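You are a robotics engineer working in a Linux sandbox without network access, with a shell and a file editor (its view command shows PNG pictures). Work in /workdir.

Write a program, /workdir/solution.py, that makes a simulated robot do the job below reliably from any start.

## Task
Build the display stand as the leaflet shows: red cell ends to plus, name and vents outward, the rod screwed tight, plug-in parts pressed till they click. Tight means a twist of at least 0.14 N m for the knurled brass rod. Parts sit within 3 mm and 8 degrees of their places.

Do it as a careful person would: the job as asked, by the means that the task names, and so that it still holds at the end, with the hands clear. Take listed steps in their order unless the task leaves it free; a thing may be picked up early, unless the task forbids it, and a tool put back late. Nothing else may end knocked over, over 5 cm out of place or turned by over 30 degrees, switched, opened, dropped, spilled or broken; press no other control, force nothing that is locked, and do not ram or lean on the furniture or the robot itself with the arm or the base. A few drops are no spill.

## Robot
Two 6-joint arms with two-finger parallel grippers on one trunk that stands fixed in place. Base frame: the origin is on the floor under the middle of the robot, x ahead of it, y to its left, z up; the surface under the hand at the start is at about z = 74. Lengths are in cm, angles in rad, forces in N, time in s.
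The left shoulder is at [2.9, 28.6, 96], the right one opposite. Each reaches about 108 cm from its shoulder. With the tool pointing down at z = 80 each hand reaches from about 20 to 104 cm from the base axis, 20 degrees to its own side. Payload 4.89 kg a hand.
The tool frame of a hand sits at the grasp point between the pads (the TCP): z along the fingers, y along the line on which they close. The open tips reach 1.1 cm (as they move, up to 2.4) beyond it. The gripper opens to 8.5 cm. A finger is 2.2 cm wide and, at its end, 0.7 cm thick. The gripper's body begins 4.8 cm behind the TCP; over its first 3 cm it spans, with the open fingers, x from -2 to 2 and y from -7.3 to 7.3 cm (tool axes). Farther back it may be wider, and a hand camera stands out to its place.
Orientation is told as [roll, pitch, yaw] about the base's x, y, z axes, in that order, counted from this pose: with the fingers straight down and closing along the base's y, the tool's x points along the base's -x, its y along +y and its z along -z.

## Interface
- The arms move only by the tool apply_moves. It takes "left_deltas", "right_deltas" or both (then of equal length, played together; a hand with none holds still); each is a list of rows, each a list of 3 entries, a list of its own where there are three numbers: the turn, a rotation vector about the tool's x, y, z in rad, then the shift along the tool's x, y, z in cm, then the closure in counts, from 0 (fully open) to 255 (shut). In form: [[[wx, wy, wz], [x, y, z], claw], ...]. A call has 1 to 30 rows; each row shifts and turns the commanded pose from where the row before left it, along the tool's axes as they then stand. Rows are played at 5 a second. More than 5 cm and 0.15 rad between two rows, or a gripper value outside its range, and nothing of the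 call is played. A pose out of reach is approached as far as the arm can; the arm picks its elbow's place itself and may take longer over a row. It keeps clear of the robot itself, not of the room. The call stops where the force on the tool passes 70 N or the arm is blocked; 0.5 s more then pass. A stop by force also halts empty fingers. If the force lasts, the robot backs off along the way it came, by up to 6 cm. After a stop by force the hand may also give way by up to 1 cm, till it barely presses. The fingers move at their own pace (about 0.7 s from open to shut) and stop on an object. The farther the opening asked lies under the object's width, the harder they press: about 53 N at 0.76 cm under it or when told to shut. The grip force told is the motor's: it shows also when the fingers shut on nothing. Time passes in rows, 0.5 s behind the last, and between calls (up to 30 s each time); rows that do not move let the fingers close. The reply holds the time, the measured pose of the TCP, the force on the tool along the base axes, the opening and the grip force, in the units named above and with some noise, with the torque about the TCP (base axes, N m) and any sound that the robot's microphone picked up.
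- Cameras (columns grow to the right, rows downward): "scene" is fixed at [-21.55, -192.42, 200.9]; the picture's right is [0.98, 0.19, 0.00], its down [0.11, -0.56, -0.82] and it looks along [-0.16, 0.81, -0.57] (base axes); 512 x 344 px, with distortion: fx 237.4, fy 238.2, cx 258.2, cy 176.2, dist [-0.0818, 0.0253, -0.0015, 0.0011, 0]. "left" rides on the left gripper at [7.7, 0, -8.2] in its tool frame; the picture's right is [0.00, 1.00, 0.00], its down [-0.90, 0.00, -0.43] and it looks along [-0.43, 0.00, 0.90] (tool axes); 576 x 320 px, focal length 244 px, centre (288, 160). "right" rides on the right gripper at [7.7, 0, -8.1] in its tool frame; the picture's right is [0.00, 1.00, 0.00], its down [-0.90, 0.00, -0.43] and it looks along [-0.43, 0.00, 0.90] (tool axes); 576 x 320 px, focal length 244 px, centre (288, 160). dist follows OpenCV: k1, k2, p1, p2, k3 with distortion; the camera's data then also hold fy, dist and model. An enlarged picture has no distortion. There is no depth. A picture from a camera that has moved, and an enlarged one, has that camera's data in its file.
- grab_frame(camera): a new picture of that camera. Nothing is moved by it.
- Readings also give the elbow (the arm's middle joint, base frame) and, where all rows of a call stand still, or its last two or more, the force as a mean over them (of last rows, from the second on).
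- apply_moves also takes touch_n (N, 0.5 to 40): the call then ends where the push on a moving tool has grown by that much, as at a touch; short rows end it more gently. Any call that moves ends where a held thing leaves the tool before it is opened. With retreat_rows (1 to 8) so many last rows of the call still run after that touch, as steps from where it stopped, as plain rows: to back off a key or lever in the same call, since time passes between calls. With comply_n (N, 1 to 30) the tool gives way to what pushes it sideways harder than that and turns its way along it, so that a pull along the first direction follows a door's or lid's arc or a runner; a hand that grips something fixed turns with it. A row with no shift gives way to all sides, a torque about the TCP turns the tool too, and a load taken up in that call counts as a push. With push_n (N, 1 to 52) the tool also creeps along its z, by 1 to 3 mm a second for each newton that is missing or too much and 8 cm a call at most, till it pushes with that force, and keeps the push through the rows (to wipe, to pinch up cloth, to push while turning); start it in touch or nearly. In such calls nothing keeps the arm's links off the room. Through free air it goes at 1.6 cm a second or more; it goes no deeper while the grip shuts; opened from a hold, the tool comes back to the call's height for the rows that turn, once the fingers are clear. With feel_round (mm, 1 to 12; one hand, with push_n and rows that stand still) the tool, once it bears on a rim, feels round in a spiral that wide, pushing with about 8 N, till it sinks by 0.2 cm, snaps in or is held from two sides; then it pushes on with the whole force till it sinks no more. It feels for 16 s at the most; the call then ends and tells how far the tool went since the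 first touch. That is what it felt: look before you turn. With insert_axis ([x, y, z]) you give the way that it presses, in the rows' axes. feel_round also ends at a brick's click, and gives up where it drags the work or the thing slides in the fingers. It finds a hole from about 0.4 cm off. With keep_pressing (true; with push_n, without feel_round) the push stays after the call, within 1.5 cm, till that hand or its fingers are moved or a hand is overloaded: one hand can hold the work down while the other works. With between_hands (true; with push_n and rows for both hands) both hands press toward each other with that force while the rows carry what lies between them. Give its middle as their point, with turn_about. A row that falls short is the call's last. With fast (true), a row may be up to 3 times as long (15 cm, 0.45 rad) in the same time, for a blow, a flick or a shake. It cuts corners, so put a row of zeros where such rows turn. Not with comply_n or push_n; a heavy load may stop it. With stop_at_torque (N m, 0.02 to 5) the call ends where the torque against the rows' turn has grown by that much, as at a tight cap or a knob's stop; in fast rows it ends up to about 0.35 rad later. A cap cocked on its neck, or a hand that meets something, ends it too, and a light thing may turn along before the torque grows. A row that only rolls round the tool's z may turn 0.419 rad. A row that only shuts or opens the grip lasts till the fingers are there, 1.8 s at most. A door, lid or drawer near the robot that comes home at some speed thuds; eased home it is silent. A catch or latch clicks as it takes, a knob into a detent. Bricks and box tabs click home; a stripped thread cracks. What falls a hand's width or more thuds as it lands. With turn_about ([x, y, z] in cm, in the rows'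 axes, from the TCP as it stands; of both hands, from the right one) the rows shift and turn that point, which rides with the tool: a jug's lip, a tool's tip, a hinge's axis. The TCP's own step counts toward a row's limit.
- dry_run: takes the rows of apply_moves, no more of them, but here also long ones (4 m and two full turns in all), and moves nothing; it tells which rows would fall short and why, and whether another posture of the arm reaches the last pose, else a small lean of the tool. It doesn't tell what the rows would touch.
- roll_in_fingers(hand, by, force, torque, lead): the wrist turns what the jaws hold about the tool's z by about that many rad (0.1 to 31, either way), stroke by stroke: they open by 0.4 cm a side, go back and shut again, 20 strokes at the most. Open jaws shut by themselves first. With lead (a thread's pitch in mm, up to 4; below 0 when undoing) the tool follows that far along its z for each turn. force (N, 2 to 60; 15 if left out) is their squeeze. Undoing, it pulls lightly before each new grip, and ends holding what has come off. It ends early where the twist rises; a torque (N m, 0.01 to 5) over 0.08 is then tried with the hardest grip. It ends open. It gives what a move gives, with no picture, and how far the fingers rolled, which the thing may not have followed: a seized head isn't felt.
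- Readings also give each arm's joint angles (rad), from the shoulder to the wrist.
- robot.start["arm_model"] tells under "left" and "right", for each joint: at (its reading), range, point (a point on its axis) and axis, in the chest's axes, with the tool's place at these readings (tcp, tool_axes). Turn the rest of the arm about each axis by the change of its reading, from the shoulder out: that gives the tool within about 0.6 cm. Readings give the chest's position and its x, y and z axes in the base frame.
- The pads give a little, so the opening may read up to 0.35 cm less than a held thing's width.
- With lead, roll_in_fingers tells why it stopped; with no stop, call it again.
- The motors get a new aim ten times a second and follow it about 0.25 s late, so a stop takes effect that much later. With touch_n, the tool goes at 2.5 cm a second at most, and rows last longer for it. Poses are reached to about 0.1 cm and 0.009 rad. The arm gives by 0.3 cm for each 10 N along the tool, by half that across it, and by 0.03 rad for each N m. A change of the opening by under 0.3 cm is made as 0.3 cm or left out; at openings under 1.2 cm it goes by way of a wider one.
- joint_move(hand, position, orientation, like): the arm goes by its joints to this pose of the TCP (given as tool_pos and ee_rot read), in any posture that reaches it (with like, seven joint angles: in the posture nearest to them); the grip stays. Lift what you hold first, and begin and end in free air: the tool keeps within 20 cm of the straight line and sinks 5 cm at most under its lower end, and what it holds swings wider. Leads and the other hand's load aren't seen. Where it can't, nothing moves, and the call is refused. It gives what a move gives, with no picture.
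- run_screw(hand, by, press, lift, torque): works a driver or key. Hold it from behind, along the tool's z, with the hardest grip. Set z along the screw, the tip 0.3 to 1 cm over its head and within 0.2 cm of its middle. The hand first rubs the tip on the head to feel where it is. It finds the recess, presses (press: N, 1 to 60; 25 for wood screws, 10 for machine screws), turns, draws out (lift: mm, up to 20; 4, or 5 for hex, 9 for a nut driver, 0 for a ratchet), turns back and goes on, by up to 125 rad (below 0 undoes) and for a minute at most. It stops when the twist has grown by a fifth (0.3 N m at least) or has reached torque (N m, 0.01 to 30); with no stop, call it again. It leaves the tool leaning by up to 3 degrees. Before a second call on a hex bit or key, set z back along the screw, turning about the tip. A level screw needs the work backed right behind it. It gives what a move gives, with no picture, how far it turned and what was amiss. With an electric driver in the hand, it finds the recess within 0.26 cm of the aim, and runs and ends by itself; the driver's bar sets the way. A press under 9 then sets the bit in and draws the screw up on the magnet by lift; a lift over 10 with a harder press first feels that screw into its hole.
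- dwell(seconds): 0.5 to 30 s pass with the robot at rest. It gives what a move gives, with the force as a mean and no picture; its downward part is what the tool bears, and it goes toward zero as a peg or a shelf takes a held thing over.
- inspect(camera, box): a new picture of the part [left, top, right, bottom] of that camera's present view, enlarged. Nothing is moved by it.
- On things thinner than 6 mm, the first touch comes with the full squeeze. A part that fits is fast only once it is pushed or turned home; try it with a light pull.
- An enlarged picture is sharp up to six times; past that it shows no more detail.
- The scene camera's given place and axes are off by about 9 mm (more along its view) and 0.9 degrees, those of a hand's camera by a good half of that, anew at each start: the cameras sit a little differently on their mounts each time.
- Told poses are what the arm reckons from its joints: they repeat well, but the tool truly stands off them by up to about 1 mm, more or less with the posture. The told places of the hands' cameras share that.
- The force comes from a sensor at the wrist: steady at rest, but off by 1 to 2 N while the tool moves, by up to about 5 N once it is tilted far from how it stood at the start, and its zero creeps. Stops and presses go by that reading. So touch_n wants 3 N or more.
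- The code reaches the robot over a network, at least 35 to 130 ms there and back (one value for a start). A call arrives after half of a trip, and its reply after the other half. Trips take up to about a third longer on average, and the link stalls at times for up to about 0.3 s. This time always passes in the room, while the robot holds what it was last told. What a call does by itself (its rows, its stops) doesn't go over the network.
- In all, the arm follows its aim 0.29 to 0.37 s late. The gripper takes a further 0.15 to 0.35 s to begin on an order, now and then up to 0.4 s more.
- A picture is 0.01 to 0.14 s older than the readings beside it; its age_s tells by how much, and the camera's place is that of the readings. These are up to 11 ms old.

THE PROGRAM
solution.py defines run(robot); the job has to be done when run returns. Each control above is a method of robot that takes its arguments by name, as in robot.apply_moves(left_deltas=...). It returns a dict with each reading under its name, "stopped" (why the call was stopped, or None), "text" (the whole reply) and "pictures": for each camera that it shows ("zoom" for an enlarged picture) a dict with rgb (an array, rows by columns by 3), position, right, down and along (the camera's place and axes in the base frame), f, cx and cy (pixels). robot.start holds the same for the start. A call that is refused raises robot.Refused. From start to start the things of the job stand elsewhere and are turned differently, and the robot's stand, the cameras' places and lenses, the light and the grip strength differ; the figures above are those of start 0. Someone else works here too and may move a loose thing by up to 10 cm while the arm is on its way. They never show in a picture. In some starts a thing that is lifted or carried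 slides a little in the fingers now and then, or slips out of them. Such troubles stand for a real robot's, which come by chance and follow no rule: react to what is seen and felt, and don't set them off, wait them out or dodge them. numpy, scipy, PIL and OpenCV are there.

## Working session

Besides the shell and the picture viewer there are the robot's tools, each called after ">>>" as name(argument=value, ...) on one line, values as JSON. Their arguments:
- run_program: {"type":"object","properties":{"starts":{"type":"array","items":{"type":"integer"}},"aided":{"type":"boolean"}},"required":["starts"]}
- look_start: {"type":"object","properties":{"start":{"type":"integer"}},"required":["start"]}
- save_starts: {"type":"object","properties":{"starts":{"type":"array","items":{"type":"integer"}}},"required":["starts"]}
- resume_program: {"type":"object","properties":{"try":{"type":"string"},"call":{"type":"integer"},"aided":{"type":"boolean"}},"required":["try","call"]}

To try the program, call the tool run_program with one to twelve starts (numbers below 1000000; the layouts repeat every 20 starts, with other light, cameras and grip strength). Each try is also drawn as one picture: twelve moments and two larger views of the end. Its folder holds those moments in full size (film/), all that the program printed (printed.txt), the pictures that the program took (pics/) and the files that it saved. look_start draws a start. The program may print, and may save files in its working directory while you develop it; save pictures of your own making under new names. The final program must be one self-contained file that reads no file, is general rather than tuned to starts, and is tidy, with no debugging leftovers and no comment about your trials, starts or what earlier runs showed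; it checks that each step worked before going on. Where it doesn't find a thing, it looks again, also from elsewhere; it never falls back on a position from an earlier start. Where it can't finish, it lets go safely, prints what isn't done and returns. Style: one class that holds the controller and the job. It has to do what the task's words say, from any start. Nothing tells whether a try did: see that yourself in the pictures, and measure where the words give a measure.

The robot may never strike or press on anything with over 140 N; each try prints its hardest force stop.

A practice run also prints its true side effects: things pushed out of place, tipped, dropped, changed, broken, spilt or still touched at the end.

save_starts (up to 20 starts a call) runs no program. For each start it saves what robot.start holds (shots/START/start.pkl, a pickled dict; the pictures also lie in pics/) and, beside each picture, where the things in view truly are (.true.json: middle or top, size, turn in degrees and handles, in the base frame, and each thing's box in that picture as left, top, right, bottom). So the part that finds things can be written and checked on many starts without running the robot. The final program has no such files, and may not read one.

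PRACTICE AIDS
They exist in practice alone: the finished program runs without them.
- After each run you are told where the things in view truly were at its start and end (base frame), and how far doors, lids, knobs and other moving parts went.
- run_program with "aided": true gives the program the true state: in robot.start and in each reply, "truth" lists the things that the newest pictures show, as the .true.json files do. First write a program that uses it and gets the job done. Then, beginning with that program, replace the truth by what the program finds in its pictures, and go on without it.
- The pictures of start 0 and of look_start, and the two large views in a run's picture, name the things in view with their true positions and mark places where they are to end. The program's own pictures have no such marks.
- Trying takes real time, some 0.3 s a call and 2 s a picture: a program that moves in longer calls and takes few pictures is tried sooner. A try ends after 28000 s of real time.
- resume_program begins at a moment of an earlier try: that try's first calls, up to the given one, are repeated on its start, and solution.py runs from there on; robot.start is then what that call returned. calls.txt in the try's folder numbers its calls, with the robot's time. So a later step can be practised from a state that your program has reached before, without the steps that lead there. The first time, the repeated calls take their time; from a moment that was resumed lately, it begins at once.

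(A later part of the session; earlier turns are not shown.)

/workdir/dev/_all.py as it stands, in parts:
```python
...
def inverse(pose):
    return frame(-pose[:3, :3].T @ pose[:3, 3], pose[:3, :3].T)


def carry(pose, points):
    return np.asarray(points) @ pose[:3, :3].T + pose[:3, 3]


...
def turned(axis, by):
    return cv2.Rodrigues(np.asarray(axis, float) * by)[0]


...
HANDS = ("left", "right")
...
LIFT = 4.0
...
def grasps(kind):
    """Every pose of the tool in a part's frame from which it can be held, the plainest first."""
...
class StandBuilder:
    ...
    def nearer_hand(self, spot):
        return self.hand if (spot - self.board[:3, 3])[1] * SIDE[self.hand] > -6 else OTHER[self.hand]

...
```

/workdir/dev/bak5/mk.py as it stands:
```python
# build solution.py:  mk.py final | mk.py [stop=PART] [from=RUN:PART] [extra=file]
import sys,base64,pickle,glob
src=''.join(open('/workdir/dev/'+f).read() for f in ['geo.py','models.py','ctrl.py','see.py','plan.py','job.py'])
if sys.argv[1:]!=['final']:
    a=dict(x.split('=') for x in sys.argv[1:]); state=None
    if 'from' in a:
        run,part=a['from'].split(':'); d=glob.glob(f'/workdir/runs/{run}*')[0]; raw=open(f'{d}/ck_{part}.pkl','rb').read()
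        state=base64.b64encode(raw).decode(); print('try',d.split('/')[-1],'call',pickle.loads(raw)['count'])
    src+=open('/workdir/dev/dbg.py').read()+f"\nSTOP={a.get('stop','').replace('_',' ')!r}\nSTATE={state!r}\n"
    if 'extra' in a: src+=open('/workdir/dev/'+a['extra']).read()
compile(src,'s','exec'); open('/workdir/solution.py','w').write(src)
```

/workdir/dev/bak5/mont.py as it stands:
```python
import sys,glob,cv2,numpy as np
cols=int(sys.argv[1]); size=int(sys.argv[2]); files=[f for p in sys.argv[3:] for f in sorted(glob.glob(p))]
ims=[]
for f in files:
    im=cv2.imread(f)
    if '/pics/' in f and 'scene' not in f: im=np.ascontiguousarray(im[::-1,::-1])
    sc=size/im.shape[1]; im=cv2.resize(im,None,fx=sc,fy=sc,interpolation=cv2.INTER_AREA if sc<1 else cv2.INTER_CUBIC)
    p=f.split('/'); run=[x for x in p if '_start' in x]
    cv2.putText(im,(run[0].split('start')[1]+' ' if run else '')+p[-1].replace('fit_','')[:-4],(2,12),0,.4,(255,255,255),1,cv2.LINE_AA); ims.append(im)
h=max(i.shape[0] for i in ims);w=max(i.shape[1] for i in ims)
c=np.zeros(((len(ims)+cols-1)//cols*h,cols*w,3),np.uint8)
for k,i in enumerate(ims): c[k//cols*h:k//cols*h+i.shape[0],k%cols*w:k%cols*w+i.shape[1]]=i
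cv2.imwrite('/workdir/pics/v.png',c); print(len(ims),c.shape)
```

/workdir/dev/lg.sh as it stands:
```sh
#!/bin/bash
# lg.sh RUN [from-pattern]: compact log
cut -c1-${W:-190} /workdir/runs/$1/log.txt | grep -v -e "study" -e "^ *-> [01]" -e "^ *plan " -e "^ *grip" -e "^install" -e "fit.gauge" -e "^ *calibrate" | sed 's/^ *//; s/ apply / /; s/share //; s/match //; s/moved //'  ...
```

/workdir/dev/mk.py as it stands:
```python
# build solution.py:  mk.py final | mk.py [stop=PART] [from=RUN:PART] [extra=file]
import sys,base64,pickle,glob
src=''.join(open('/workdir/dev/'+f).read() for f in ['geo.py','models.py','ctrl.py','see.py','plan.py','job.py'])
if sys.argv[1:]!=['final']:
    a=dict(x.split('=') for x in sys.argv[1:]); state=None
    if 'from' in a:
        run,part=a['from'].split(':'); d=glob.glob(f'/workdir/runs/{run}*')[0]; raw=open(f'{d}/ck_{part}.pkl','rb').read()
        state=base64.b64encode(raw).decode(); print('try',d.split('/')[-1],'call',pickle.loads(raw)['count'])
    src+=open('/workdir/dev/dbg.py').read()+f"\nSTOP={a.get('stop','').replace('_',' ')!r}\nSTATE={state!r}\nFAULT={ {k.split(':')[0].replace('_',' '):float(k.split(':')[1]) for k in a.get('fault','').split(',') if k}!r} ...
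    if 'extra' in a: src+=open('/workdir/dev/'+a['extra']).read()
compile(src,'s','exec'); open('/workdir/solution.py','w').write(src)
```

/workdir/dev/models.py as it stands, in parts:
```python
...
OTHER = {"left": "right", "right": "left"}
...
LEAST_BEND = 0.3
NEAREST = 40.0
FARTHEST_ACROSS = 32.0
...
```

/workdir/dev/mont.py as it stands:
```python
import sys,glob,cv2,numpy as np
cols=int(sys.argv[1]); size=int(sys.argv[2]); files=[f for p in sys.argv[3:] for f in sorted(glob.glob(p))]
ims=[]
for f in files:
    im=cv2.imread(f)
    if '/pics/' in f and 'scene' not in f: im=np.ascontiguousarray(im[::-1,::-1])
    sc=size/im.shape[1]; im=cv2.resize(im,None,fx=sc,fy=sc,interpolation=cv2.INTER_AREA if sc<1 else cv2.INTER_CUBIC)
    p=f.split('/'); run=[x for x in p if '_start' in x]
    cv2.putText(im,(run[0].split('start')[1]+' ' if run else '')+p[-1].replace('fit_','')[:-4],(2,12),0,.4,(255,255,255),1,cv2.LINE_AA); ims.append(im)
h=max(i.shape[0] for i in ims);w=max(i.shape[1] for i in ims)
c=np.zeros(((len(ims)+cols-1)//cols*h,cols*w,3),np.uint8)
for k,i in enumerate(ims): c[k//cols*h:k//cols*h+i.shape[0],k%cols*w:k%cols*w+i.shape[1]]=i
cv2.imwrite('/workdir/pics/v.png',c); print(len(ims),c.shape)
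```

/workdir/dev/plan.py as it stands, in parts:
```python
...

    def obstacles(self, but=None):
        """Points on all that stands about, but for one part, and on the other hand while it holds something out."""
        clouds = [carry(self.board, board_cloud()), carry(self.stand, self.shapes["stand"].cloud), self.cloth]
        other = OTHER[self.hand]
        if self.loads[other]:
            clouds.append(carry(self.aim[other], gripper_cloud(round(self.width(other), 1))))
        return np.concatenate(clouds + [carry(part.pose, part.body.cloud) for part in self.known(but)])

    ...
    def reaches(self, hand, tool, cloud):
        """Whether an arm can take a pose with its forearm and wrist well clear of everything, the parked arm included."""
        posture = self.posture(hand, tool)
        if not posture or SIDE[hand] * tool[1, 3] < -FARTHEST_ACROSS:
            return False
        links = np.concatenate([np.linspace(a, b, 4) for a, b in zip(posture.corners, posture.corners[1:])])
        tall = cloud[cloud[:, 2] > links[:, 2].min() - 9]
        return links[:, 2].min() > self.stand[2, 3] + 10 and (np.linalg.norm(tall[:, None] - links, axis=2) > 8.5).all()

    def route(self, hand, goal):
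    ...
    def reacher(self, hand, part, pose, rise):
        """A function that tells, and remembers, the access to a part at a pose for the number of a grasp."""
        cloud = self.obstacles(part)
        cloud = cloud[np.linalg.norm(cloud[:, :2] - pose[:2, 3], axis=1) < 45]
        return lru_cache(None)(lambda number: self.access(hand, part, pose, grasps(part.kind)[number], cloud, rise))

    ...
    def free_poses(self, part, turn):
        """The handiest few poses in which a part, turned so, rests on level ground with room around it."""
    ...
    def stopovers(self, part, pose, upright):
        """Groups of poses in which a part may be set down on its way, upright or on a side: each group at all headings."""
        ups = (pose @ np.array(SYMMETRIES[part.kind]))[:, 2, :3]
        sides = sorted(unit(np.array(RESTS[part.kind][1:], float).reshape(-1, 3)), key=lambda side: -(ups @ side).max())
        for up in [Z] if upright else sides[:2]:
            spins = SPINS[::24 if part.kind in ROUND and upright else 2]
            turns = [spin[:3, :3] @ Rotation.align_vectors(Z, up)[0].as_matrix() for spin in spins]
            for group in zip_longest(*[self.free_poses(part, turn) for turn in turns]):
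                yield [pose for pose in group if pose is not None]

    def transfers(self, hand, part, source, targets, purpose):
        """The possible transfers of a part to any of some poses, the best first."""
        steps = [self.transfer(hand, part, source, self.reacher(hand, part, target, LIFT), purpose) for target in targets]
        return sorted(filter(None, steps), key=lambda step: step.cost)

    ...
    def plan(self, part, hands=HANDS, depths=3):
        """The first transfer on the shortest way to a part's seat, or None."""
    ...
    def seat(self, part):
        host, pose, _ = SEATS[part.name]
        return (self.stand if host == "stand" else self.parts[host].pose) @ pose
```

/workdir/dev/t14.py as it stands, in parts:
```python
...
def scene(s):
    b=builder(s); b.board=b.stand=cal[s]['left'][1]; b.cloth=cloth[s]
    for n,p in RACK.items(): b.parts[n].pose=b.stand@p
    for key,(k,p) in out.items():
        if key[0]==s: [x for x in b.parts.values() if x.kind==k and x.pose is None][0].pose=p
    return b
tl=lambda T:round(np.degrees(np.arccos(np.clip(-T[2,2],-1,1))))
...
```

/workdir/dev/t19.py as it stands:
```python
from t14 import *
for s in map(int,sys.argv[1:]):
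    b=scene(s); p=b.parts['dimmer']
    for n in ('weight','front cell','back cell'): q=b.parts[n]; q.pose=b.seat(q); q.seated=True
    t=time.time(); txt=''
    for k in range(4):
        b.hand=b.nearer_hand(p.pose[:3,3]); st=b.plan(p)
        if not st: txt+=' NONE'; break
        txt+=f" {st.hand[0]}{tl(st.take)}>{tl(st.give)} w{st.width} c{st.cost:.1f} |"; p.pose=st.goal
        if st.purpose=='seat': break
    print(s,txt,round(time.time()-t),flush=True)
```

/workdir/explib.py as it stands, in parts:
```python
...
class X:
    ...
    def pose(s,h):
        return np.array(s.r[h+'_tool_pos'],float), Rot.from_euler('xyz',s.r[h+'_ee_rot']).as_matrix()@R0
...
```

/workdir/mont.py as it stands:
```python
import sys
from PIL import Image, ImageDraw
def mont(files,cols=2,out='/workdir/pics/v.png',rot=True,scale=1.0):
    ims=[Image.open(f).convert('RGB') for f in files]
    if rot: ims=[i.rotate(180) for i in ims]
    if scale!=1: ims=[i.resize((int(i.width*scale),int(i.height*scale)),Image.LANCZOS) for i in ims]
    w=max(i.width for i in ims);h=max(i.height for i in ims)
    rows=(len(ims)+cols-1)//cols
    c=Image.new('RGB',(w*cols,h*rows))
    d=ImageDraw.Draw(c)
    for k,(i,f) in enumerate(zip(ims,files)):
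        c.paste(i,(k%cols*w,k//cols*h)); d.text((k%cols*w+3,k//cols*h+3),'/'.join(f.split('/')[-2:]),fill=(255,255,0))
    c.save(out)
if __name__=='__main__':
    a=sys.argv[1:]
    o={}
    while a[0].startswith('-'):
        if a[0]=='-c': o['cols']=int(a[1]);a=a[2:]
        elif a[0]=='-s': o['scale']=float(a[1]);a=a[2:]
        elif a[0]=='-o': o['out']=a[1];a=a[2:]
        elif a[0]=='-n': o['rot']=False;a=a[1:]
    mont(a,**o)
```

View /workdir/pics/v.png

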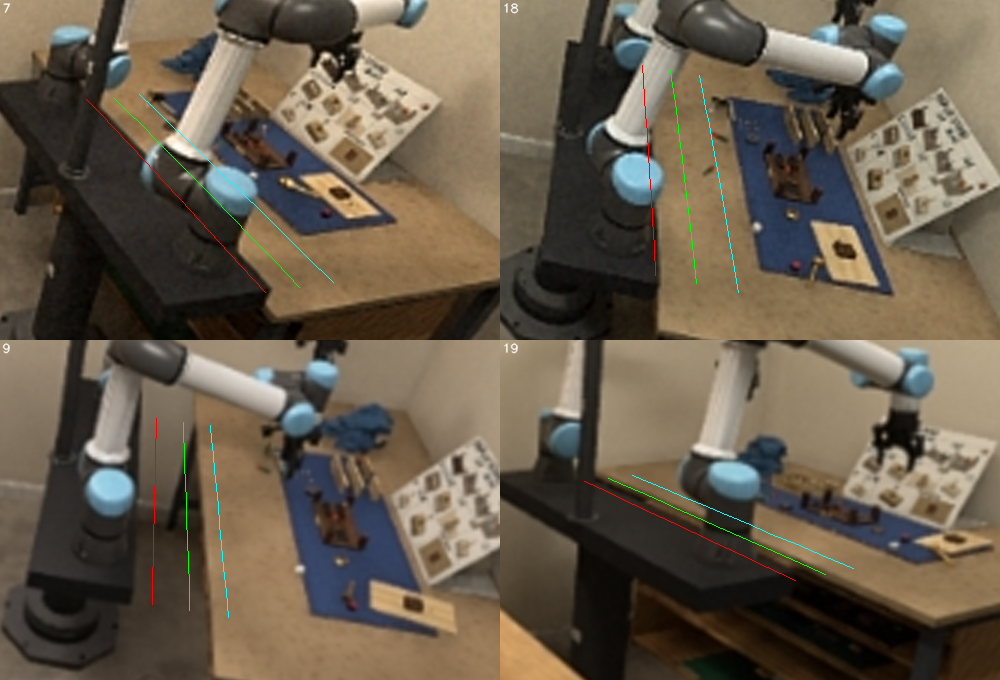

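```bash
cd /workdir/dev; export OMP_NUM_THREADS=1 OPENBLAS_NUM_THREADS=1; python3 - <<'EOF'
def sub(f, a, b, n=1):
    s=open(f).read(); assert s.count(a)==n, (f,a,s.count(a)); open(f,'w').write(s.replace(a,b))
sub('models.py','NEAREST = 40.0','NEAREST = 33.0')
sub('plan.py','''        tall = cloud[cloud[:, 2] > links[:, 2].min() - 9]
        return links[:, 2].min() > self.stand[2, 3] + 10 and (np.linalg.norm(tall[:, None] - links, axis=2) > 8.5).all()
''','''        over_chest = (links[:, 0] < 22) & (links[:, 2] < 100)
        if over_chest.any() or links[:, 2].min() < self.stand[2, 3] + 10:
            return False
        tall = cloud[cloud[:, 2] > links[:, 2].min() - 9]
        return (np.linalg.norm(tall[:, None] - links, axis=2) > 8.5).all()
''')
EOF
(python3 t19.py 0 1 2 3 4 5 6 7 8 9 > a.out 2>&1 &) ; python3 t19.py 10 11 12 13 14 15 16 17 18 19 > b.out 2>&1; sleep 15; cat a.out b.out
cat > t20.py <<'EOF'
from t14 import *
rng=np.random.default_rng(1)
for s in map(int,sys.argv[1:]):
  for name in ('name panel','right panel'):
    b=scene(s); p=b.parts[name]
    for q in b.parts.values():
        if q is p: break
        q.pose=b.seat(q); q.seated=True
    out=[]
    for k in range(3):
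        R=turned(Z,rng.uniform(0,6.28))@turned(Y,rng.choice([-1,1])*np.pi/2); p.pose=b.stand.copy(); p.pose=b.free_poses(p,R)[k]; t=time.time()
        b.hand=b.nearer_hand(p.pose[:3,3]); st=b.plan(p)
        if not st: out.append('NONE'); continue
        txt=f"{st.hand[0]} {st.purpose} {tl(st.take)}>{tl(st.give)} y{(inverse(st.goal)@st.give)[1,3]:.1f}"
        p.pose=st.goal; b.aim[st.hand]=st.give; b.reply={**b.reply,st.hand+'_width':4.4}; b.loads[st.hand]=True; b.hand=OTHER[st.hand]
        s2=b.plan(p,[b.hand],2); b.loads[st.hand]=None
        out.append(txt+(f" then {s2.purpose} {tl(s2.take)}>{tl(s2.give)} y{(inverse(s2.goal)@s2.give)[1,3]:.1f}" if s2 else ' then NONE')+f" {time.time()-t:.0f}s")
    print(s,name,' | '.join(out),flush=True)
EOF
(python3 t20.py 0 7 > a.out 2>&1 &) ; python3 t20.py 19 3 > b.out 2>&1; sleep 15; cat a.out b.out
```

```text
0  l8>2 w0.88 c0.8 | l48>60 w1.78 c2.3 | l0>0 w1.92 c0.2 | 10
1  l68>40 w1.78 c2.1 | l0>0 w1.92 c0.3 | 4
2  l1>2 w0.88 c0.9 | l43>65 w1.78 c2.4 | l0>0 w1.92 c0.2 | 14
3  l2>2 w0.88 c0.9 | l63>45 w1.78 c2.2 | l0>0 w1.92 c0.2 | 13
4  l43>50 w0.88 c1.7 | l0>0 w1.92 c0.2 | 3
5  l63>45 w1.78 c2.2 | l0>0 w1.92 c0.2 | 3
6  l63>45 w1.78 c2.1 | l0>0 w1.92 c0.3 | 3
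7  NONE 2
8  l48>65 w1.78 c2.6 | l0>0 w1.92 c0.2 | 2
9  l59>40 w1.78 c1.8 | l0>0 w1.92 c0.3 | 3
10  l44>65 w1.78 c2.4 | l0>0 w1.92 c0.2 | 2
11  l2>2 w0.88 c0.8 | l43>65 w1.78 c2.4 | l0>0 w1.92 c0.2 | 15
12  l48>60 w1.78 c2.3 | l0>0 w1.92 c0.2 | 3
13  l13>2 w0.88 c1.1 | l63>45 w1.78 c2.2 | l0>0 w1.92 c0.2 | 13
14  l33>60 w0.88 c1.9 | l0>0 w1.92 c0.2 | 3
15  l43>65 w1.78 c2.4 | l0>0 w1.92 c0.2 | 3
16  l63>45 w1.78 c2.1 | l0>1 w1.92 c0.3 | 3
17  l64>45 w1.78 c2.2 | l0>0 w1.92 c0.2 | 3
18  NONE 4
19  l48>60 w1.78 c2.3 | l10>10 w1.92 c0.4 | 3
0 name panel r offer 0>45 y4.0 then seat 45>0 y-3.3 2s | r offer 0>45 y4.0 then seat 45>0 y-3.3 2s | l offer 0>45 y4.0 then seat 45>0 y-3.3 2s
0 right panel r offer 0>45 y3.2 then seat 45>5 y-1.7 3s | l offer 0>45 y-3.2 then seat 45>5 y1.7 2s | l offer 0>45 y-3.2 then seat 45>5 y1.7 3s
Traceback (most recent call last):
  File "/workdir/dev/t20.py", line 16, in <module>
    s2=b.plan(p,[b.hand],2); b.loads[st.hand]=None
  File "/workdir/dev/_all.py", line 1142, in plan
    raise RuntimeError(f"there is no room to put the {part.name} in")
RuntimeError: there is no room to put the name panel in
19 name panel r offer 0>45 y4.0 then seat 45>0 y-3.3 2s | r offer 0>45 y4.0 then seat 45>0 y-3.3 2s | l offer 0>45 y4.0 then seat 45>0 y-3.3 2s
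19 right panel r offer 0>45 y3.2 then seat 47>15 y-2.0 3s | r offer 0>45 y-3.2 then seat 47>15 y2.0 3s | l offer 0>45 y-3.2 then seat 45>5 y1.7 3s
Traceback (most recent call last):
  File "/workdir/dev/t20.py", line 16, in <module>
    s2=b.plan(p,[b.hand],2); b.loads[st.hand]=None
  File "/workdir/dev/_all.py", line 1142, in plan
    raise RuntimeError(f"there is no room to put the {part.name} in")
RuntimeError: there is no room to put the name panel in
```

```bash
cd /workdir/dev; export OMP_NUM_THREADS=1 OPENBLAS_NUM_THREADS=1; python3 - <<'EOF'
def sub(f, a, b, n=1):
    s=open(f).read(); assert s.count(a)==n, (f,a,s.count(a)); open(f,'w').write(s.replace(a,b))
sub('plan.py','''    def obstacles(self, but=None):
        """Points on all that stands about, but for one part, and on the other hand while it holds something out."""''','''    def obstacles(self, but=None, now=True):
        """Points on all that stands about, but for one part, and on the other hand if it now holds something out."""''')
sub('plan.py','        if self.loads[other]:','        if now and self.loads[other]:')
sub('plan.py','''        cloud = self.obstacles(part)
        cloud = cloud[np.linalg''','''        cloud = self.obstacles(part, now=pose is part.pose)
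        cloud = cloud[np.linalg''')
sub('plan.py','''        cloud = self.obstacles(part)
        cloud = thinned''','''        cloud = self.obstacles(part, now=False)
        cloud = thinned''')
EOF
cat > t18.py <<'EOF'
from t14 import *
for s in (7,18):
    b=scene(s); p=b.parts['dimmer']
    for n in ('weight','front cell','back cell'): q=b.parts[n]; q.pose=b.seat(q); q.seated=True
    src=b.reacher('left',p,p.pose,LIFT); print([(i,tl(src(i).tool)) for i in range(len(grasps('dimmer'))) if src(i)])
    seats = {hand: b.reacher(hand, p, b.seat(p), 4.2) for hand in HANDS}
    for g in b.stopovers(p,p.pose,False):
        st=b.transfers('left',p,src,g,'rest')
        print(carry(inverse(b.board),g[0][:3,3]).round(0),g[0][2,:3].round(2),len(st),[(tl(x.give),round(x.cost,1)) for x in st[:6]])
EOF
python3 t18.py; (python3 t20.py 7 > a.out 2>&1 &) ; python3 t20.py 3 > b.out 2>&1; sleep 5; cat a.out b.out
```

```text
[(1374, 3), (1375, 3)]
[-17.  -4.   1.] [ 0.95  0.   -0.31] 0 []
[-19. -14.   1.] [ 0.95  0.   -0.31] 0 []
[-17. -24.   1.] [ 0.95  0.   -0.31] 0 []
[-19.   8.   1.] [ 0.95  0.   -0.31] 0 []
[-18.  -5.   2.] [ 0.   -0.98 -0.21] 0 []
[-22. -15.   2.] [ 0.   -0.98 -0.21] 0 []
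[-22.   5.   2.] [ 0.   -0.98 -0.21] 0 []
[-22.  15.   2.] [ 0.   -0.98 -0.21] 0 []
[(1258, 12), (1259, 12), (1266, 22), (1267, 22), (1338, 12), (1339, 12), (1374, 5), (1375, 5)]
[-15.   4.   1.] [ 0.95  0.   -0.31] 0 []
[-17.  14.   1.] [ 0.95  0.   -0.31] 0 []
[-19.  24.   1.] [ 0.95  0.   -0.31] 0 []
[-15.  -6.   1.] [ 0.95  0.   -0.31] 0 []
[-16.   1.   2.] [ 0.   -0.98 -0.21] 0 []
[-18.  11.   2.] [ 0.   -0.98 -0.21] 0 []
[-16.  -9.   2.] [ 0.   -0.98 -0.21] 0 []
[-22.  21.   2.] [ 0.   -0.98 -0.21] 0 []
7 name panel r offer 0>45 y4.0 then seat 45>0 y-3.3 2s | r offer 0>45 y4.0 then seat 45>0 y-3.3 2s | r offer 0>45 y-4.0 then seat 45>0 y3.3 2s
7 right panel r offer 0>45 y3.2 then seat 45>5 y-1.7 2s | r offer 0>45 y-3.2 then seat 45>5 y1.7 2s | r offer 0>45 y-3.2 then seat 45>5 y1.7 2s
3 name panel r offer 0>45 y4.0 then seat 45>0 y-3.3 2s | l offer 0>45 y4.0 then seat 45>0 y-3.3 2s | l offer 0>45 y4.0 then seat 45>0 y-3.3 2s
3 right panel r offer 0>45 y3.2 then seat 45>5 y-1.7 2s | l offer 0>45 y-3.2 then seat 45>5 y1.7 2s | r offer 0>45 y-3.2 then seat 45>5 y1.7 2s
```

```bash
cd /workdir/dev; export OMP_NUM_THREADS=1 OPENBLAS_NUM_THREADS=1; python3 - <<'EOF'
def sub(f, a, b, n=1):
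    s=open(f).read(); assert s.count(a)==n, (f,a,s.count(a)); open(f,'w').write(s.replace(a,b))
sub('plan.py','for up in [Z] if upright else sides[:2]:','for up in [Z] if upright else [*sides[:2], pose[2, :3]]:')
sub('plan.py','upright or on a side: each group at all headings."""','upright or else on a side or as it lies."""')
EOF
(python3 t19.py 7 > a.out 2>&1 &) ; python3 t19.py 18 > b.out 2>&1; sleep 8; cat a.out b.out; python3 mk.py stop=none
```

```text
18  l12>12 w0.88 c1.3 | r47>65 w1.78 c2.7 | l0>0 w1.92 c0.2 | 11
```

```bash
cd /workdir/dev; cat a.out; python3 mk.py stop=none; wc -l ../solution.py
```

```text
1856 ../solution.py
```

>>> run_program(starts=[7,8,2,13], aided=true)

```text
start 7: the program ran to its end; ended at 269 s after 129 calls; force stops 0; side effects: none; picture: runs/018_start7/film.png
truly, at the start (base frame, cm): name panel middle [62.0, 32.5, 77.1], turned -90.0 degrees; vent panel middle [67.0, 32.5, 77.1], turned -90.0 degrees; end panel middle [72.0, 38.0, 77.1], turned -90.0 degrees; end panel middle [72.0, 26.5, 77.1], turned -90.0 degrees; stand lid middle [66.5, -19.5, 75.8], turned -90.0 degrees; brass flange middle [55.0, -10.0, 75.4], turned -90.0 degrees; green cell middle [46.2, 10.9, 75.6], turned -147.0 degrees; green cell middle [51.9, 31.0, 75.6], turned -90.0 degrees; orange relay middle [63.0, 48.9, 74.7], turned -174.0 degrees; knurled brass rod middle [56.9, -16.1, 75.8], turned 12.0 degrees; padded rod head middle [55.6, -27.3, 75.8], turned 171.0 degrees; dimmer knob middle [46.3, -6.9, 75.7], turned 107.0 degrees; stand floor middle [57.0, 7.0, 79.4], turned -90.0 degrees; blue project board middle [59.5, 7.0, 74.9], turned -90.0 degrees; blue t-shirt middle [74.8, 62.3, 78.4], its own corners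 (two of the hem, then the upper outer ends) [[74.0, 71.7, 74.3], [76.6, 61.3, 74.2], [61.9, 70.4, 75.2], [80.7, 69.2, 74.1]], the middle of its top edge [71.6, 51.3, 74.5], 12% lying open; stand leaflet middle [88.0, 7.0, 87.3], turned -90.0 degrees
truly, at the end (base frame, cm): name panel middle [62.0, 32.5, 77.1], turned -90.0 degrees; vent panel middle [67.0, 32.5, 77.1], turned -90.0 degrees; end panel middle [72.0, 38.0, 77.1], turned -90.0 degrees; end panel middle [72.0, 26.5, 77.1], turned -90.0 degrees; stand lid middle [66.5, -19.5, 75.8], turned -90.0 degrees; brass flange middle [55.0, -10.0, 75.4], turned -90.0 degrees; green cell middle [55.1, 12.5, 77.0], turned -90.0 degrees; green cell middle [58.9, 12.5, 77.0], turned -90.0 degrees; dimmer board middle [40.5, 40.4, 75.6], turned -58.0 degrees; orange relay middle [63.0, 48.9, 74.7], turned -174.0 degrees; knurled brass rod middle [56.9, -16.1, 75.8], turned 15.0 degrees; padded rod head middle [55.6, -27.3, 75.8], turned 171.0 degrees; dimmer knob middle [46.3, -6.9, 75.7], turned 107.0 degrees
Stopped: no grip suits the dimmer as it lies.
Not fitted: dimmer, relay, name panel, vent panel, left panel, right panel, lid, flange, rod, knob, head.
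real 385s

start 8: the program ran to its end; ended at 1253 s after 553 calls; force stops 0; side effects: none; picture: runs/018_start8/film.png
truly, at the start (base frame, cm): ballast weight middle [54.3, -6.6, 74.8], turned 114.0 degrees; name panel middle [77.0, 22.5, 77.1], turned -90.0 degrees; vent panel middle [82.0, 22.5, 77.1], turned -90.0 degrees; end panel middle [87.0, 28.0, 77.1], turned -90.0 degrees; end panel middle [87.0, 16.5, 77.1], turned -90.0 degrees; stand lid middle [83.2, -29.7, 75.8], turned -90.0 degrees; brass flange middle [70.0, -20.0, 75.4], turned -90.0 degrees; green cell middle [55.5, 16.1, 74.7], turned 162.0 degrees; green cell middle [69.3, 12.6, 75.6], turned 138.0 degrees; dimmer board middle [55.7, 32.0, 75.5], turned -22.0 degrees; knurled brass rod middle [70.6, -28.3, 75.8], turned -150.0 degrees; padded rod head middle [71.0, -39.7, 75.8], turned 23.0 degrees; dimmer knob middle [46.2, -30.3, 74.8], turned -17.0 degrees; stand floor middle [72.0, -3.0, 79.4], turned -90.0 degrees; blue project board middle [74.5, -3.0, 74.9], turned -90.0 degrees
truly, at the end (base frame, cm): ballast weight middle [72.1, -3.0, 76.7], turned 55.0 degrees; name panel middle [67.4, -2.9, 78.1], turned -90.0 degrees; vent panel middle [77.0, -3.1, 78.1], turned -90.0 degrees; end panel middle [72.2, 6.6, 78.1], turned 0.0 degrees; end panel middle [72.1, -12.6, 78.1], turned 180.0 degrees; stand lid middle [72.1, -2.9, 81.2], turned -90.0 degrees; brass flange middle [72.1, -3.0, 82.6], turned -142.0 degrees; green cell middle [74.1, 2.5, 77.0], turned -90.0 degrees; green cell middle [70.3, 2.5, 77.0], turned -90.0 degrees; dimmer board middle [72.2, -9.0, 79.0], turned -90.0 degrees; knurled brass rod middle [72.2, -3.0, 88.1],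 turned 129.0 degrees; padded rod head middle [72.2, -3.0, 93.1], turned 31.0 degrees; dimmer knob middle [72.2, -7.7, 81.8], turned -72.0 degrees
The stand is built.
real 2126s

start 2: the program ran to its end; ended at 1237 s after 612 calls; force stops 0; side effects: none; picture: runs/018_start2/film.png
truly, at the start (base frame, cm): ballast weight middle [45.6, -5.3, 74.8], turned 47.0 degrees; name panel middle [72.0, 22.5, 77.1], turned -90.0 degrees; vent panel middle [77.0, 22.5, 77.1], turned -90.0 degrees; end panel middle [82.0, 28.0, 77.1], turned -90.0 degrees; end panel middle [82.0, 16.5, 77.1], turned -90.0 degrees; stand lid middle [76.5, -29.5, 75.8], turned -90.0 degrees; brass flange middle [65.0, -20.0, 75.4], turned -90.0 degrees; green cell middle [63.6, 15.5, 75.6], turned 43.0 degrees; green cell middle [47.0, 20.5, 74.7], turned -26.0 degrees; dimmer board middle [63.8, 28.5, 76.0], turned 38.0 degrees; orange relay middle [75.3, 34.3, 75.7], turned -129.0 degrees; knurled brass rod middle [65.0, -27.0, 79.8], turned -90.0 degrees; padded rod head middle [66.7, -38.8, 75.8], turned -113.0 degrees; dimmer knob middle [45.5, -19.3, 74.8], turned 123.0 degrees; stand floor middle [67.0, -3.0, 79.4], turned -90.0 degrees; blue project board middle [69.5, -3.0, 74.9], turned -90.0 degrees
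truly, at the end (base frame, cm): name panel middle [62.3, -3.1, 78.1], turned 90.0 degrees; vent panel middle [71.9, -3.0, 78.1], turned -90.0 degrees; end panel middle [67.0, 6.6, 78.1], turned 0.0 degrees; end panel middle [67.1, -12.7, 78.1], turned 0.0 degrees; stand lid middle [67.0, -3.1, 81.2], turned -90.0 degrees; brass flange middle [67.0, -3.0, 82.6], turned -40.0 degrees; green cell middle [69.0, 2.4, 77.0], turned -90.0 degrees; dimmer board middle [67.1, -9.1, 79.0], turned -90.0 degrees; orange relay middle [67.1, -10.6, 77.5], turned 91.0 degrees; knurled brass rod middle [67.1, -3.1, 88.1], turned -158.0 degrees; padded rod head middle [67.1, -3.1, 93.1], turned -126.0 degrees; dimmer knob middle [67.1, -7.8, 81.8], turned 50.0 degrees
The stand is built.
real 1996s

start 13: the program ran to its end; ended at 582 s after 332 calls; force stops 0; side effects: none; picture: runs/018_start13/film.png
truly, at the start (base frame, cm): ballast weight middle [50.0, 21.4, 75.7], turned 173.0 degrees; name panel middle [67.0, 27.5, 77.1], turned -90.0 degrees; vent panel middle [72.0, 27.5, 77.1], turned -90.0 degrees; end panel middle [77.0, 33.0, 77.1], turned -90.0 degrees; end panel middle [77.0, 21.5, 77.1], turned -90.0 degrees; stand lid middle [71.5, -24.5, 75.8], turned -90.0 degrees; brass flange middle [60.0, -15.0, 75.4], turned -90.0 degrees; green cell middle [52.4, 5.2, 75.6], turned -122.0 degrees; green cell middle [52.1, 13.8, 75.6], turned 1.0 degrees; dimmer board middle [45.1, 36.4, 75.5], turned -60.0 degrees; orange relay middle [65.9, 39.3, 75.7], turned -36.0 degrees; knurled brass rod middle [60.9, -38.9, 75.4], turned -116.0 degrees; padded rod head middle [61.6, -30.7, 75.8], turned 77.0 degrees; dimmer knob middle [51.2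, -23.4, 75.7], turned -123.0 degrees; stand floor middle [62.0, 2.0, 79.4], turned -90.0 degrees; blue project board middle [64.5, 2.0, 74.9], turned -90.0 degrees
truly, at the end (base frame, cm): ballast weight middle [62.1, 2.0, 76.7], turned 109.0 degrees; name panel middle [57.3, 2.0, 78.1], turned -90.0 degrees; vent panel middle [66.9, 1.9, 78.1], turned -90.0 degrees; end panel middle [73.9, 30.8, 75.9], turned -85.0 degrees; end panel middle [77.1, 21.4, 77.1], turned -90.0 degrees; stand lid middle [71.5, -24.5, 75.8], turned -90.0 degrees; brass flange middle [60.1, -15.0, 75.4], turned -90.0 degrees; green cell middle [60.2, 7.5, 77.0], turned -90.0 degrees; green cell middle [64.0, 7.5, 77.0], turned -90.0 degrees; dimmer board middle [62.1, -4.0, 79.0], turned -90.0 degrees; orange relay middle [62.1, -5.5, 77.5], turned 90.0 degrees; knurled brass rod middle [60.9, -38.9, 75.4], turned -118.0 degrees; padded rod head middle [61.6, -30.7, 75.8], turned 77.0 degrees; dimmer knob middle [51.2, -23.4, 75.7], turned -123.0 degrees
Trouble: the relay slipped out of the fingers.
Trouble: the left panel slipped out of the fingers.
Stopped: no grip suits the left panel as it lies.
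Not fitted: left panel, right panel, lid, flange, rod, knob, head.
real 817s
```

```bash
cd /workdir/dev; cat a.out; for r in 018_start2 018_start8; do grep -n -e marks -e "^ *install" -e "^ *after" -e SLIP -e "NO ROUTE" -e "let_go" -e "find_stand" /workdir/runs/$r/log.txt | grep -v install | sed 's/^[0-9]*: *//' | cut -c1-110; done; W=170 ./lg.sh 018_start13 "after vent" | cut -c1-170
```

```text
7  NONE 35
after weight height 6.907 fast False true[-.09 .01 4.6] tilt4
after weight height 0.021 fast False true[-. .02 -.01] tilt0
after front cell height 0.039 fast True true[-.06 -.04 -.08] tilt1
after back cell height -0.021 fast True true[-.06 -.03 -.03] tilt12
after dimmer height None fast False true[-.03 .04 3.94] tilt108
after dimmer height None fast False true[.05 .06 3.84] tilt1
after dimmer height 0.021 fast True true[-.09 .03 -.06] tilt0
after relay height -0.028 fast True true[.03 .02 -.05] tilt0
marks -0.02 y [-. 1. .]
after name panel height 0.563 fast False true[-.11 .04 7.18] tilt0
marks 0.6 y [.01 1. -.03]
after name panel height 0.463 fast False true[.01 -.13 7.09] tilt1
marks 0.48 y [. -1. -.]
after name panel height 0.109 fast False true[-.09 -.03 -.16] tilt0
marks 1.59 y [. -1. -.]
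after vent panel height 0.336 fast False true[-.09 .02 -.39] tilt0
marks 0.91 y [-. -1. -.]
after vent panel height 0.034 fast False true[-.09 -.02 -.08] tilt0
after left panel height 0.143 fast False true[-.08 .04 -.19] tilt0
after right panel height 0.150 fast False true[-.1 -.04 -.2] tilt0
after lid height 2.369 fast False true[.04 -.07 4.72] tilt0
after lid height -0.011 fast False true[-.08 .1 .] tilt0
after flange height -0.083 fast False true[-.1 .06 -.] tilt0
after rod height -0.047 fast True true[-.11 .05 .06] tilt0
after knob height None fast False true[.01 .02 .18] tilt0
NO ROUTE <[26.2 43.47 89.42] 180> <[20.63 28.34 88.27] 180>
find_stand @545
fit[find_stand] lid #547 share 0.80 match 0.64 moved [-.005 -.035 -.] [-. . .]
fit[find_stand] lid #547 share 0.80 match 0.64 moved [.038 -.025 -.] [-. . -.001]
fit[find_stand] lid #547 share 0.80 match 0.64 moved [.051 -.01 -.] [-. . -.002]
fit[find_stand] lid #547 share 0.80 match 0.64 moved [.041 .003 -.] [-. . .]
fit[find_stand] lid #547 share 0.80 match 0.64 moved [-.005 .03 -.] [-. . -.015]
fit[find_stand] lid #547 share 0.80 match 0.64 moved [.033 -.015 -.] [-. . -.001]
fit[find_stand] lid #547 share 0.80 match 0.64 moved [.022 .062 -.] [-. . -.004]
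fit[find_stand] lid #547 share 0.80 match 0.64 moved [.038 -.03 -.] [-. . .003]
fit[find_stand] lid #547 share 0.80 match 0.64 moved [.023 -.035 -.] [-. . -.015]
fit[find_stand] lid #547 share 0.80 match 0.64 moved [.086 -.049 -.] [-. . .005]
fit[find_stand] lid #547 share 0.80 match 0.64 moved [.119 -.113 -.] [-. . -.002]
after knob height -0.007 fast True true[. -.12 .03] tilt0
after head height None fast False true[-1.56 5.38 .06] tilt0
after head height -0.075 fast True true[-.06 .01 .1] tilt0
after weight height 6.942 fast False true[-.13 .06 4.53] tilt6
after weight height 0.026 fast False true[.07 -.13 -.06] tilt0
after front cell height 0.053 fast True true[.01 -.07 -.03] tilt12
after back cell height 0.102 fast True true[-.01 -.06 -.07] tilt123
after dimmer height None fast False true[-.04 -.02 3.95] tilt1
after dimmer height 0.042 fast True true[-.04 -.04 .02] tilt0
after relay height None fast False true[-.04 -.05 4.22] tilt90
after relay height None fast False true[.04 -.03 3.91] tilt90
after relay height None fast False true[-.06 . 4.04] tilt1
after relay height -0.007 fast True true[.08 -.07 -.02] tilt2
marks 1.28 y [-. 1. .]
after name panel height 0.072 fast False true[-.05 -.01 -.07] tilt0
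marks 1.49 y [. -1. -.]
after vent panel height 0.052 fast False true[-.04 -.14 -.05] tilt0
after left panel height None fast False true[.91 -.06 4.25] tilt3
after left panel height 0.274 fast False true[.06 -.05 -.26] tilt0
after left panel height 0.008 fast False true[.06 -.07 .] tilt0
after right panel height 0.260 fast False true[.01 -.05 -.26] tilt0
after right panel height 0.037 fast False true[-.02 -.19 -.07] tilt0
after lid height 0.036 fast False true[.02 -.07 -.08] tilt0
after flange height -0.080 fast False true[.01 -.15 -.04] tilt0
after rod height None fast False true[-.03 -.09 4.02] tilt0
after rod height -0.107 fast True true[-.04 -.05 .08] tilt0
find_stand @507
fit[find_stand] lid #509 share 0.80 match 0.73 moved [-.055 .03 -.] [-. . .002]
fit[find_stand] lid #509 share 0.80 match 0.73 moved [-.084 -.032 -.] [-. . -.003]
fit[find_stand] lid #509 share 0.80 match 0.73 moved [-.076 -.022 -.] [-. . -.008]
fit[find_stand] lid #509 share 0.80 match 0.73 moved [-.13 -.064 -.] [-. . .005]
fit[find_stand] lid #509 share 0.80 match 0.73 moved [.051 -.108 -.] [-. . .016]
fit[find_stand] lid #509 share 0.79 match 0.73 moved [.112 -.105 -.] [-. . .014]
fit[find_stand] lid #509 share 0.79 match 0.73 moved [-.142 -.045 -.] [-. . .003]
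fit[find_stand] lid #509 share 0.79 match 0.73 moved [.069 -.104 -.] [-. . .019]
fit[find_stand] lid #509 share 0.79 match 0.73 moved [.044 .039 -.] [-. . .014]
fit[find_stand] lid #509 share 0.80 match 0.73 moved [.096 -.128 -.] [-. . .018]
fit[find_stand] lid #509 share 0.80 match 0.73 moved [-.12 -.019 -.] [-. . .013]
after knob height -0.008 fast True true[.08 -.13 .01] tilt0
after head height 0.025 fast True true[.03 -.1 .02] tilt0
after vent panel height 0.219 fast False true[-.04 -.03 -.2] tilt0
fit[identify] long panel #312 1.00 0.64 [-.005 .007 -.02] [. -. .]
marks 0.88 y [. -1. -.]
found vent panel <[66.82 1.92 75.94] 0> height 0.061 true[-.02 -.02 -.04] tilt0
after vent panel height 0.061 fast False true[-.02 -.02 -.04] tilt0
found left panel <[78.13 33.09 75.24] 16> height None true[-.56 .14 -.25] tilt0
fit[glance] end panel #319 0.93 0.41 [-.01 .086 -.] [. -. .]
fit[glance] end panel #322 0.79 0.30 [-.01 -.039 -.] [-. . -.001]
weigh end panel #325 0.85 0.08 [.05 .03 -.16] [. . -.01] true[.03 .07 -.22] tilt14
insert left panel @325
#326 t566 l n17  p[72.25 26.29 87.31] f[-0.5, -0.4, -0.5] w0.0 stopped in row 7: the held thing left the tool
SLIP left panel [10.9 24.5 9.2]
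found left panel <[75.89 31.02 75.13] 67> height None true[.02 -.02 -.09] tilt69
END
```

View /workdir/runs/018_start2/film.png

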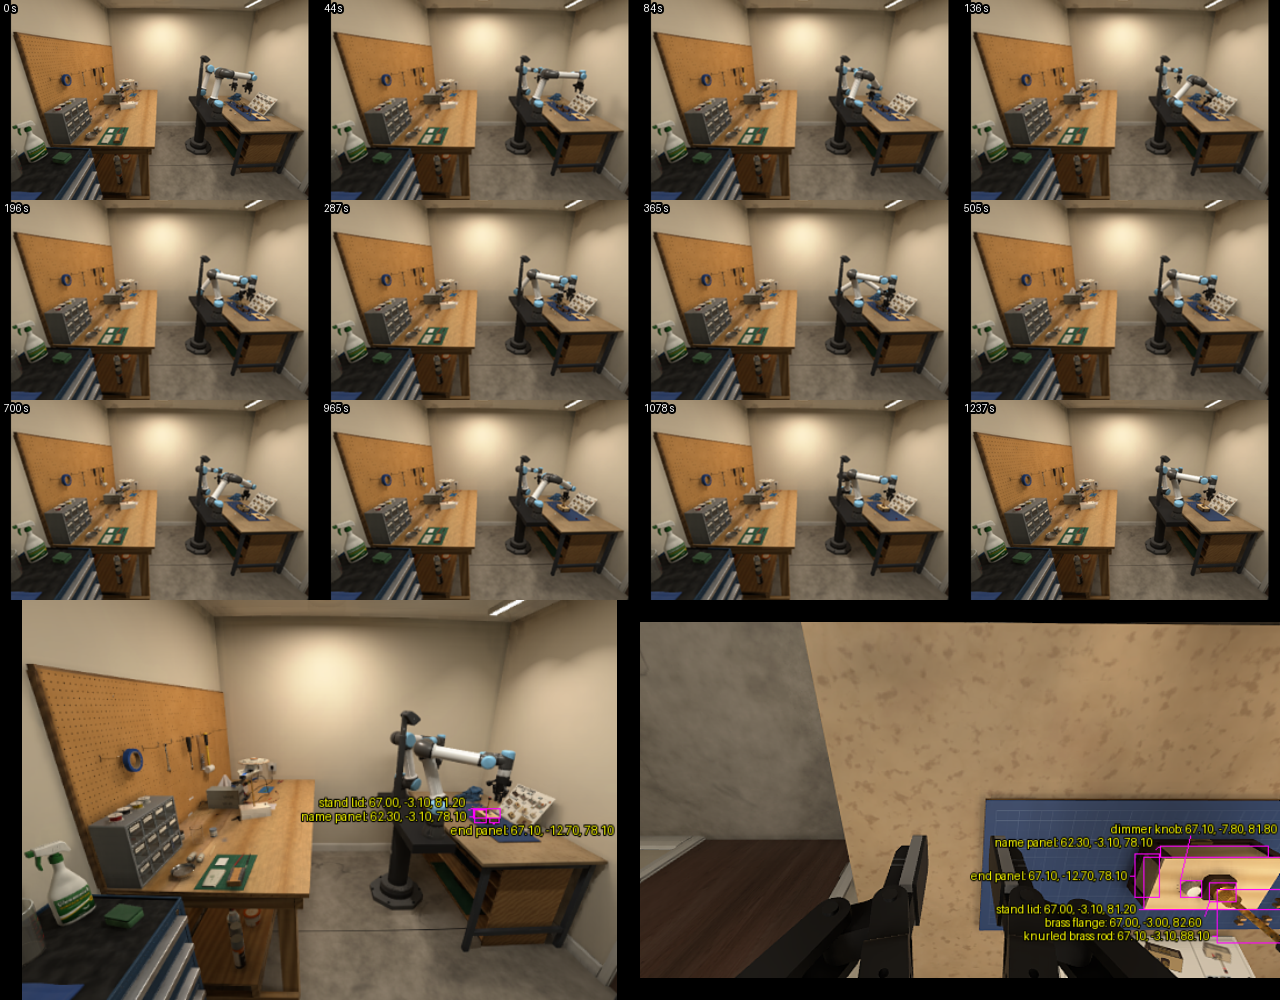

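```bash
cd /workdir/dev; W=150 ./lg.sh 018_start2 "found weight" | sed -n '1,26p'; echo ...;  W=150 ./lg.sh 018_start2 "after relay" | sed -n '1,52p'
```

```text
found weight <[45.65 -5.32 74.01] 0> height None true[-.05 .02 -.01] tilt0
fit[glance] weight #53 1.00 0.67 [-.006 .012 -.] [. -. -.002]
fit[glance] weight #56 0.80 0.30 [-.002 .006 -.002] [. -. .]
weigh weight #59 0.96 0.54 [.11 -. -.01] [. -.1 -.] true[-.09 -. -.03] tilt0
insert weight @59
weigh weight #61 1.00 0.80 [-.03 .06 -.13] [. .05 -.] true[-.05 .02 .04] tilt4
fit[refit] stand #62 0.78 0.38 [-.007 .036 -.007] [-. . -.]
settle x2 off [.03 . .06] rot [-.004 .002 .002] p[67.6 -3.99 87.62]
#65 t121 r n30 push6 comp1 p[67.63 -3.97 85.58] f[0.7, -1.1, 3.5] w3.96 
#66 t128 r n30 push6 comp1 p[67.63 -3.98 85.58] f[0.6, -1.6, 5.9] w3.96 
#67 t135 r n30 push8 comp1 p[67.64 -3.98 85.57] f[0.2, -1.3, 8.1] w3.96 
after weight height 6.907 fast False true[-.09 .01 4.6] tilt4
fit[identify] weight #74 0.90 -0.31 [-.003 .002 .] [-. -. .006]
found weight <[67.1 -3.02 75.91] 0> height 0.021 true[-. .02 -.01] tilt0
after weight height 0.021 fast False true[-. .02 -.01] tilt0
fit[identify] cell #79 0.81 0.87 [.001 -.001 -.009] [-. . .002]
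found front cell <[47.03 20.56 74.77] 0> height None true[-.01 -.07 -.07] tilt0
fit[glance] cell #82 0.87 0.83 [.008 -.025 -.] [. . -.003]
fit[glance] cell #85 0.85 0.75 [.022 .001 -.001] [. . .001]
weigh cell #88 0.89 0.51 [.03 -.02 -.02] [-. -. .] true[-.01 -.01 -.03] tilt0
insert front cell @88
weigh cell #90 0.82 0.49 [. -.04 -.05] [. -. .] true[-.03 .01 .06] tilt1
fit[refit] stand #91 0.83 0.69 [-.008 -.025 .026] [. -. -.]
settle x2 off [-.02 .04 .] rot [-.004 -.002 .004] p[65.14 2.59 80.96]
#94 t182 l n12 push4 comp1 p[65.14 2.52 79.76] f[-0.1, -1.8, 2.6] w1.44 
#95 t184 l n8 push20 p[65.14 2.51 79.21] f[-4.8, 1.5, 19.4] w1.4 heard: snap
...
after relay height -0.028 fast True true[.03 .02 -.05] tilt0
fit[identify] long panel #220 0.93 0.53 [-.003 . -.041] [. -. -.]
marks -0.02 y [-. 1. .]
found name panel <[72.04 22.45 75.02] 0> height None true[-.04 .05 -.12] tilt0
fit[glance] long panel #223 1.00 0.35 [.013 .012 .] [. . .]
fit[glance] long panel #226 0.95 0.20 [.002 .014 .001] [-. . .001]
weigh long panel #229 0.94 0.08 [.01 .04 .11] [. -. -.] true[-.1 .04 -.21] tilt0
insert name panel @229
weigh long panel #231 0.93 0.08 [-. .05 .13] [-. -. .] true[-.08 -.01 -.36] tilt0
fit[refit] stand #232 0.86 0.36 [.042 -.017 -.007] [. . .003]
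settle x1 off [.01 -.01 .04] rot [. -.002 -.001] p[62.3 -6.46 85.53]
#234 t447 l n30 push6 comp1 p[62.3 -6.46 80.82] f[-1.5, -0.7, 5.1] w0.6 
#235 t450 l n9 push6 comp1 p[62.31 -6.44 80.81] f[-1.1, -1.0, 6.0] w0.6 
#236 t452 l n9 push8 comp1 p[62.28 -6.44 80.81] f[0.3, -0.7, 7.9] w0.6 
after name panel height 0.563 fast False true[-.11 .04 7.18] tilt0
marks 0.6 y [.01 1. -.03]
found name panel <[62.27 -3.19 76.41] 2> height 0.450 true[.06 .03 -.5] tilt0
fit[glance] long panel #246 0.97 0.34 [.107 .007 .] [. . .007]
fit[glance] long panel #249 0.96 0.20 [.02 .044 -.] [. . -.001]
weigh long panel #252 0.95 0.11 [. .05 -.17] [-. -. -.] true[-.07 -.03 -.29] tilt1
insert name panel @252
weigh long panel #254 0.94 0.11 [-.01 .04 -.01] [-. -. -.] true[-.06 -.04 -.29] tilt1
fit[refit] stand #255 0.84 0.33 [-.011 .008 -.006] [-. . -.]
settle x1 off [.02 -.04 -.02] rot [.002 -.002 .002] p[62.29 -6.57 86.]
#257 t489 l n30 push6 comp1 p[62.28 -6.42 81.33] f[0.5, -2.0, 3.6] w0.6 
#258 t492 l n10 push6 comp1 p[62.3 -6.37 81.32] f[-0.6, 0.9, 6.1] w0.6 
#259 t494 l n10 push8 comp1 p[62.26 -6.36 81.31] f[-0.1, 0.7, 6.2] w0.6 
after name panel height 0.463 fast False true[.01 -.13 7.09] tilt1
fit[identify] long panel #266 1.00 0.47 [-.007 .01 -.019] [. -. -.001]
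marks 0.48 y [. -1. -.]
found name panel <[62.3 -3.07 76.] 0> height None true[-. .07 -.1] tilt0
fit[glance] long panel #269 1.00 0.28 [-.012 .02 .] [. -. .001]
fit[glance] long panel #272 0.97 0.10 [-.024 -. .001] [. -. .]
weigh long panel #275 0.93 0.09 [-. -.03 .14] [. -. -.] true[.01 .05 -.25] tilt0
insert name panel @275
weigh long panel #278 0.97 0.10 [.01 .06 .09] [-. -. .] true[-.1 -.09 -.33] tilt1
fit[refit] stand #279 0.84 0.37 [-.001 -.023 -.001] [-. . .]
settle x5 off [-.01 -.01 .02] rot [.001 .003 .005] p[62.29 -6.61 85.57]
#285 t545 l n30 push6 comp1 p[62.26 -6.52 80.83] f[1.2, -0.1, 6.9] w0.6 
#286 t547 l n9 push6 comp1 p[62.27 -6.49 80.82] f[-1.1, 0.4, 6.4] w0.6 
fit[glance] long panel #290 0.98 0.33 [.001 -.002 .109] [-.018 .003 -.002]
after name panel height 0.109 fast False true[-.09 -.03 -.16] tilt0
fit[identify] long panel #294 0.93 0.54 [-.004 .009 -.017] [. -. -.001]
marks 1.59 y [. -1. -.]
found vent panel <[77.06 22.47 74.98] 0> height None true[-.06 .03 -.08] tilt0
fit[glance] long panel #297 0.98 0.42 [-.022 .01 .] [-. -. -.001]
fit[glance] long panel #300 0.94 0.25 [-.006 -.037 .001] [. -. .001]
weigh long panel #303 0.94 0.15 [-. -.04 .13] [. -. -.] true[-.04 .07 -.16] tilt0
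insert vent panel @303
weigh long panel #305 0.81 0.11 [-. -.05 .09] [. -. .] true[. .11 -.25] tilt0
fit[refit] stand #306 0.69 0.20 [.003 .029 .002] [-. -. -.001]
settle x1 off [.02 -.02 -.01] rot [-.002 -.003 .] p[71.89 .35 85.53]
```

```bash
cd /workdir/dev; grep -h "^ *weigh" /workdir/runs/018_start{2,8,13}/log.txt | sed 's/^ *weigh //; s/moved //' | awk '{print}' | grep -v "panel" | awk -F'[][]' '{n=split($4,r," "); n2=split($2,m," "); big=0; for(i=1;i<=n;i++) if (r[i]+0>0.025||r[i]+0<-0.025) big=1; for(i=1;i<=n2;i++) if (m[i]+0>0.15||m[i]+0<-0.15) big=1; if(big) print}' | cut -c1-120; ls /workdir/runs/018_start2/ | grep -e "005[69]" -e 0061 -e 0229 -e 022[03]; python3 mont.py 4 320 "/workdir/runs/018_start2/fit_0056*" "/workdir/runs/018_start2/fit_0059*" "/workdir/runs/018_start2/fit_0061*" "/workdir/runs/018_start2/fit_0229*" "/workdir/runs/018_start13/fit_0319*" "/workdir/runs/018_start13/fit_0325*" "/workdir/runs/018_start8/fit_050[5-7]*"
```

```text
weight #59 0.96 0.54 [.11 -. -.01] [. -.1 -.] true[-.09 -. -.03] tilt0
weight #61 1.00 0.80 [-.03 .06 -.13] [. .05 -.] true[-.05 .02 .04] tilt4
weight #59 0.93 0.46 [.08 .06 -.02] [-. -.1 .] true[-.07 -.15 -.05] tilt0
weight #61 0.93 0.81 [-.01 .02 -.] [-. .03 .] true[-.1 -.08 -.11] tilt6
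relay #220 0.87 -0.19 [-. .01 -.48] [-. -.05 .] true[-.03 -.04 .25] tilt1
relay #237 1.00 0.41 [.1 -.02 -.07] [. .05 .01] true[-.02 -.03 .14] tilt0
weight #62 0.47 0.20 [-.06 .01 .16] [-. . .] true[.1 -. -.23] tilt1
cell #130 0.89 0.44 [-.03 -.07 -.] [. .05 .] true[.03 .15 -.05] tilt143
fit_0056_weight_glance.jpg
fit_0059_weight_weigh.jpg
fit_0061_weight_weigh.jpg
fit_0223_longpanel_glance.jpg
fit_0229_longpanel_weigh.jpg
8 (640, 1280, 3)
```

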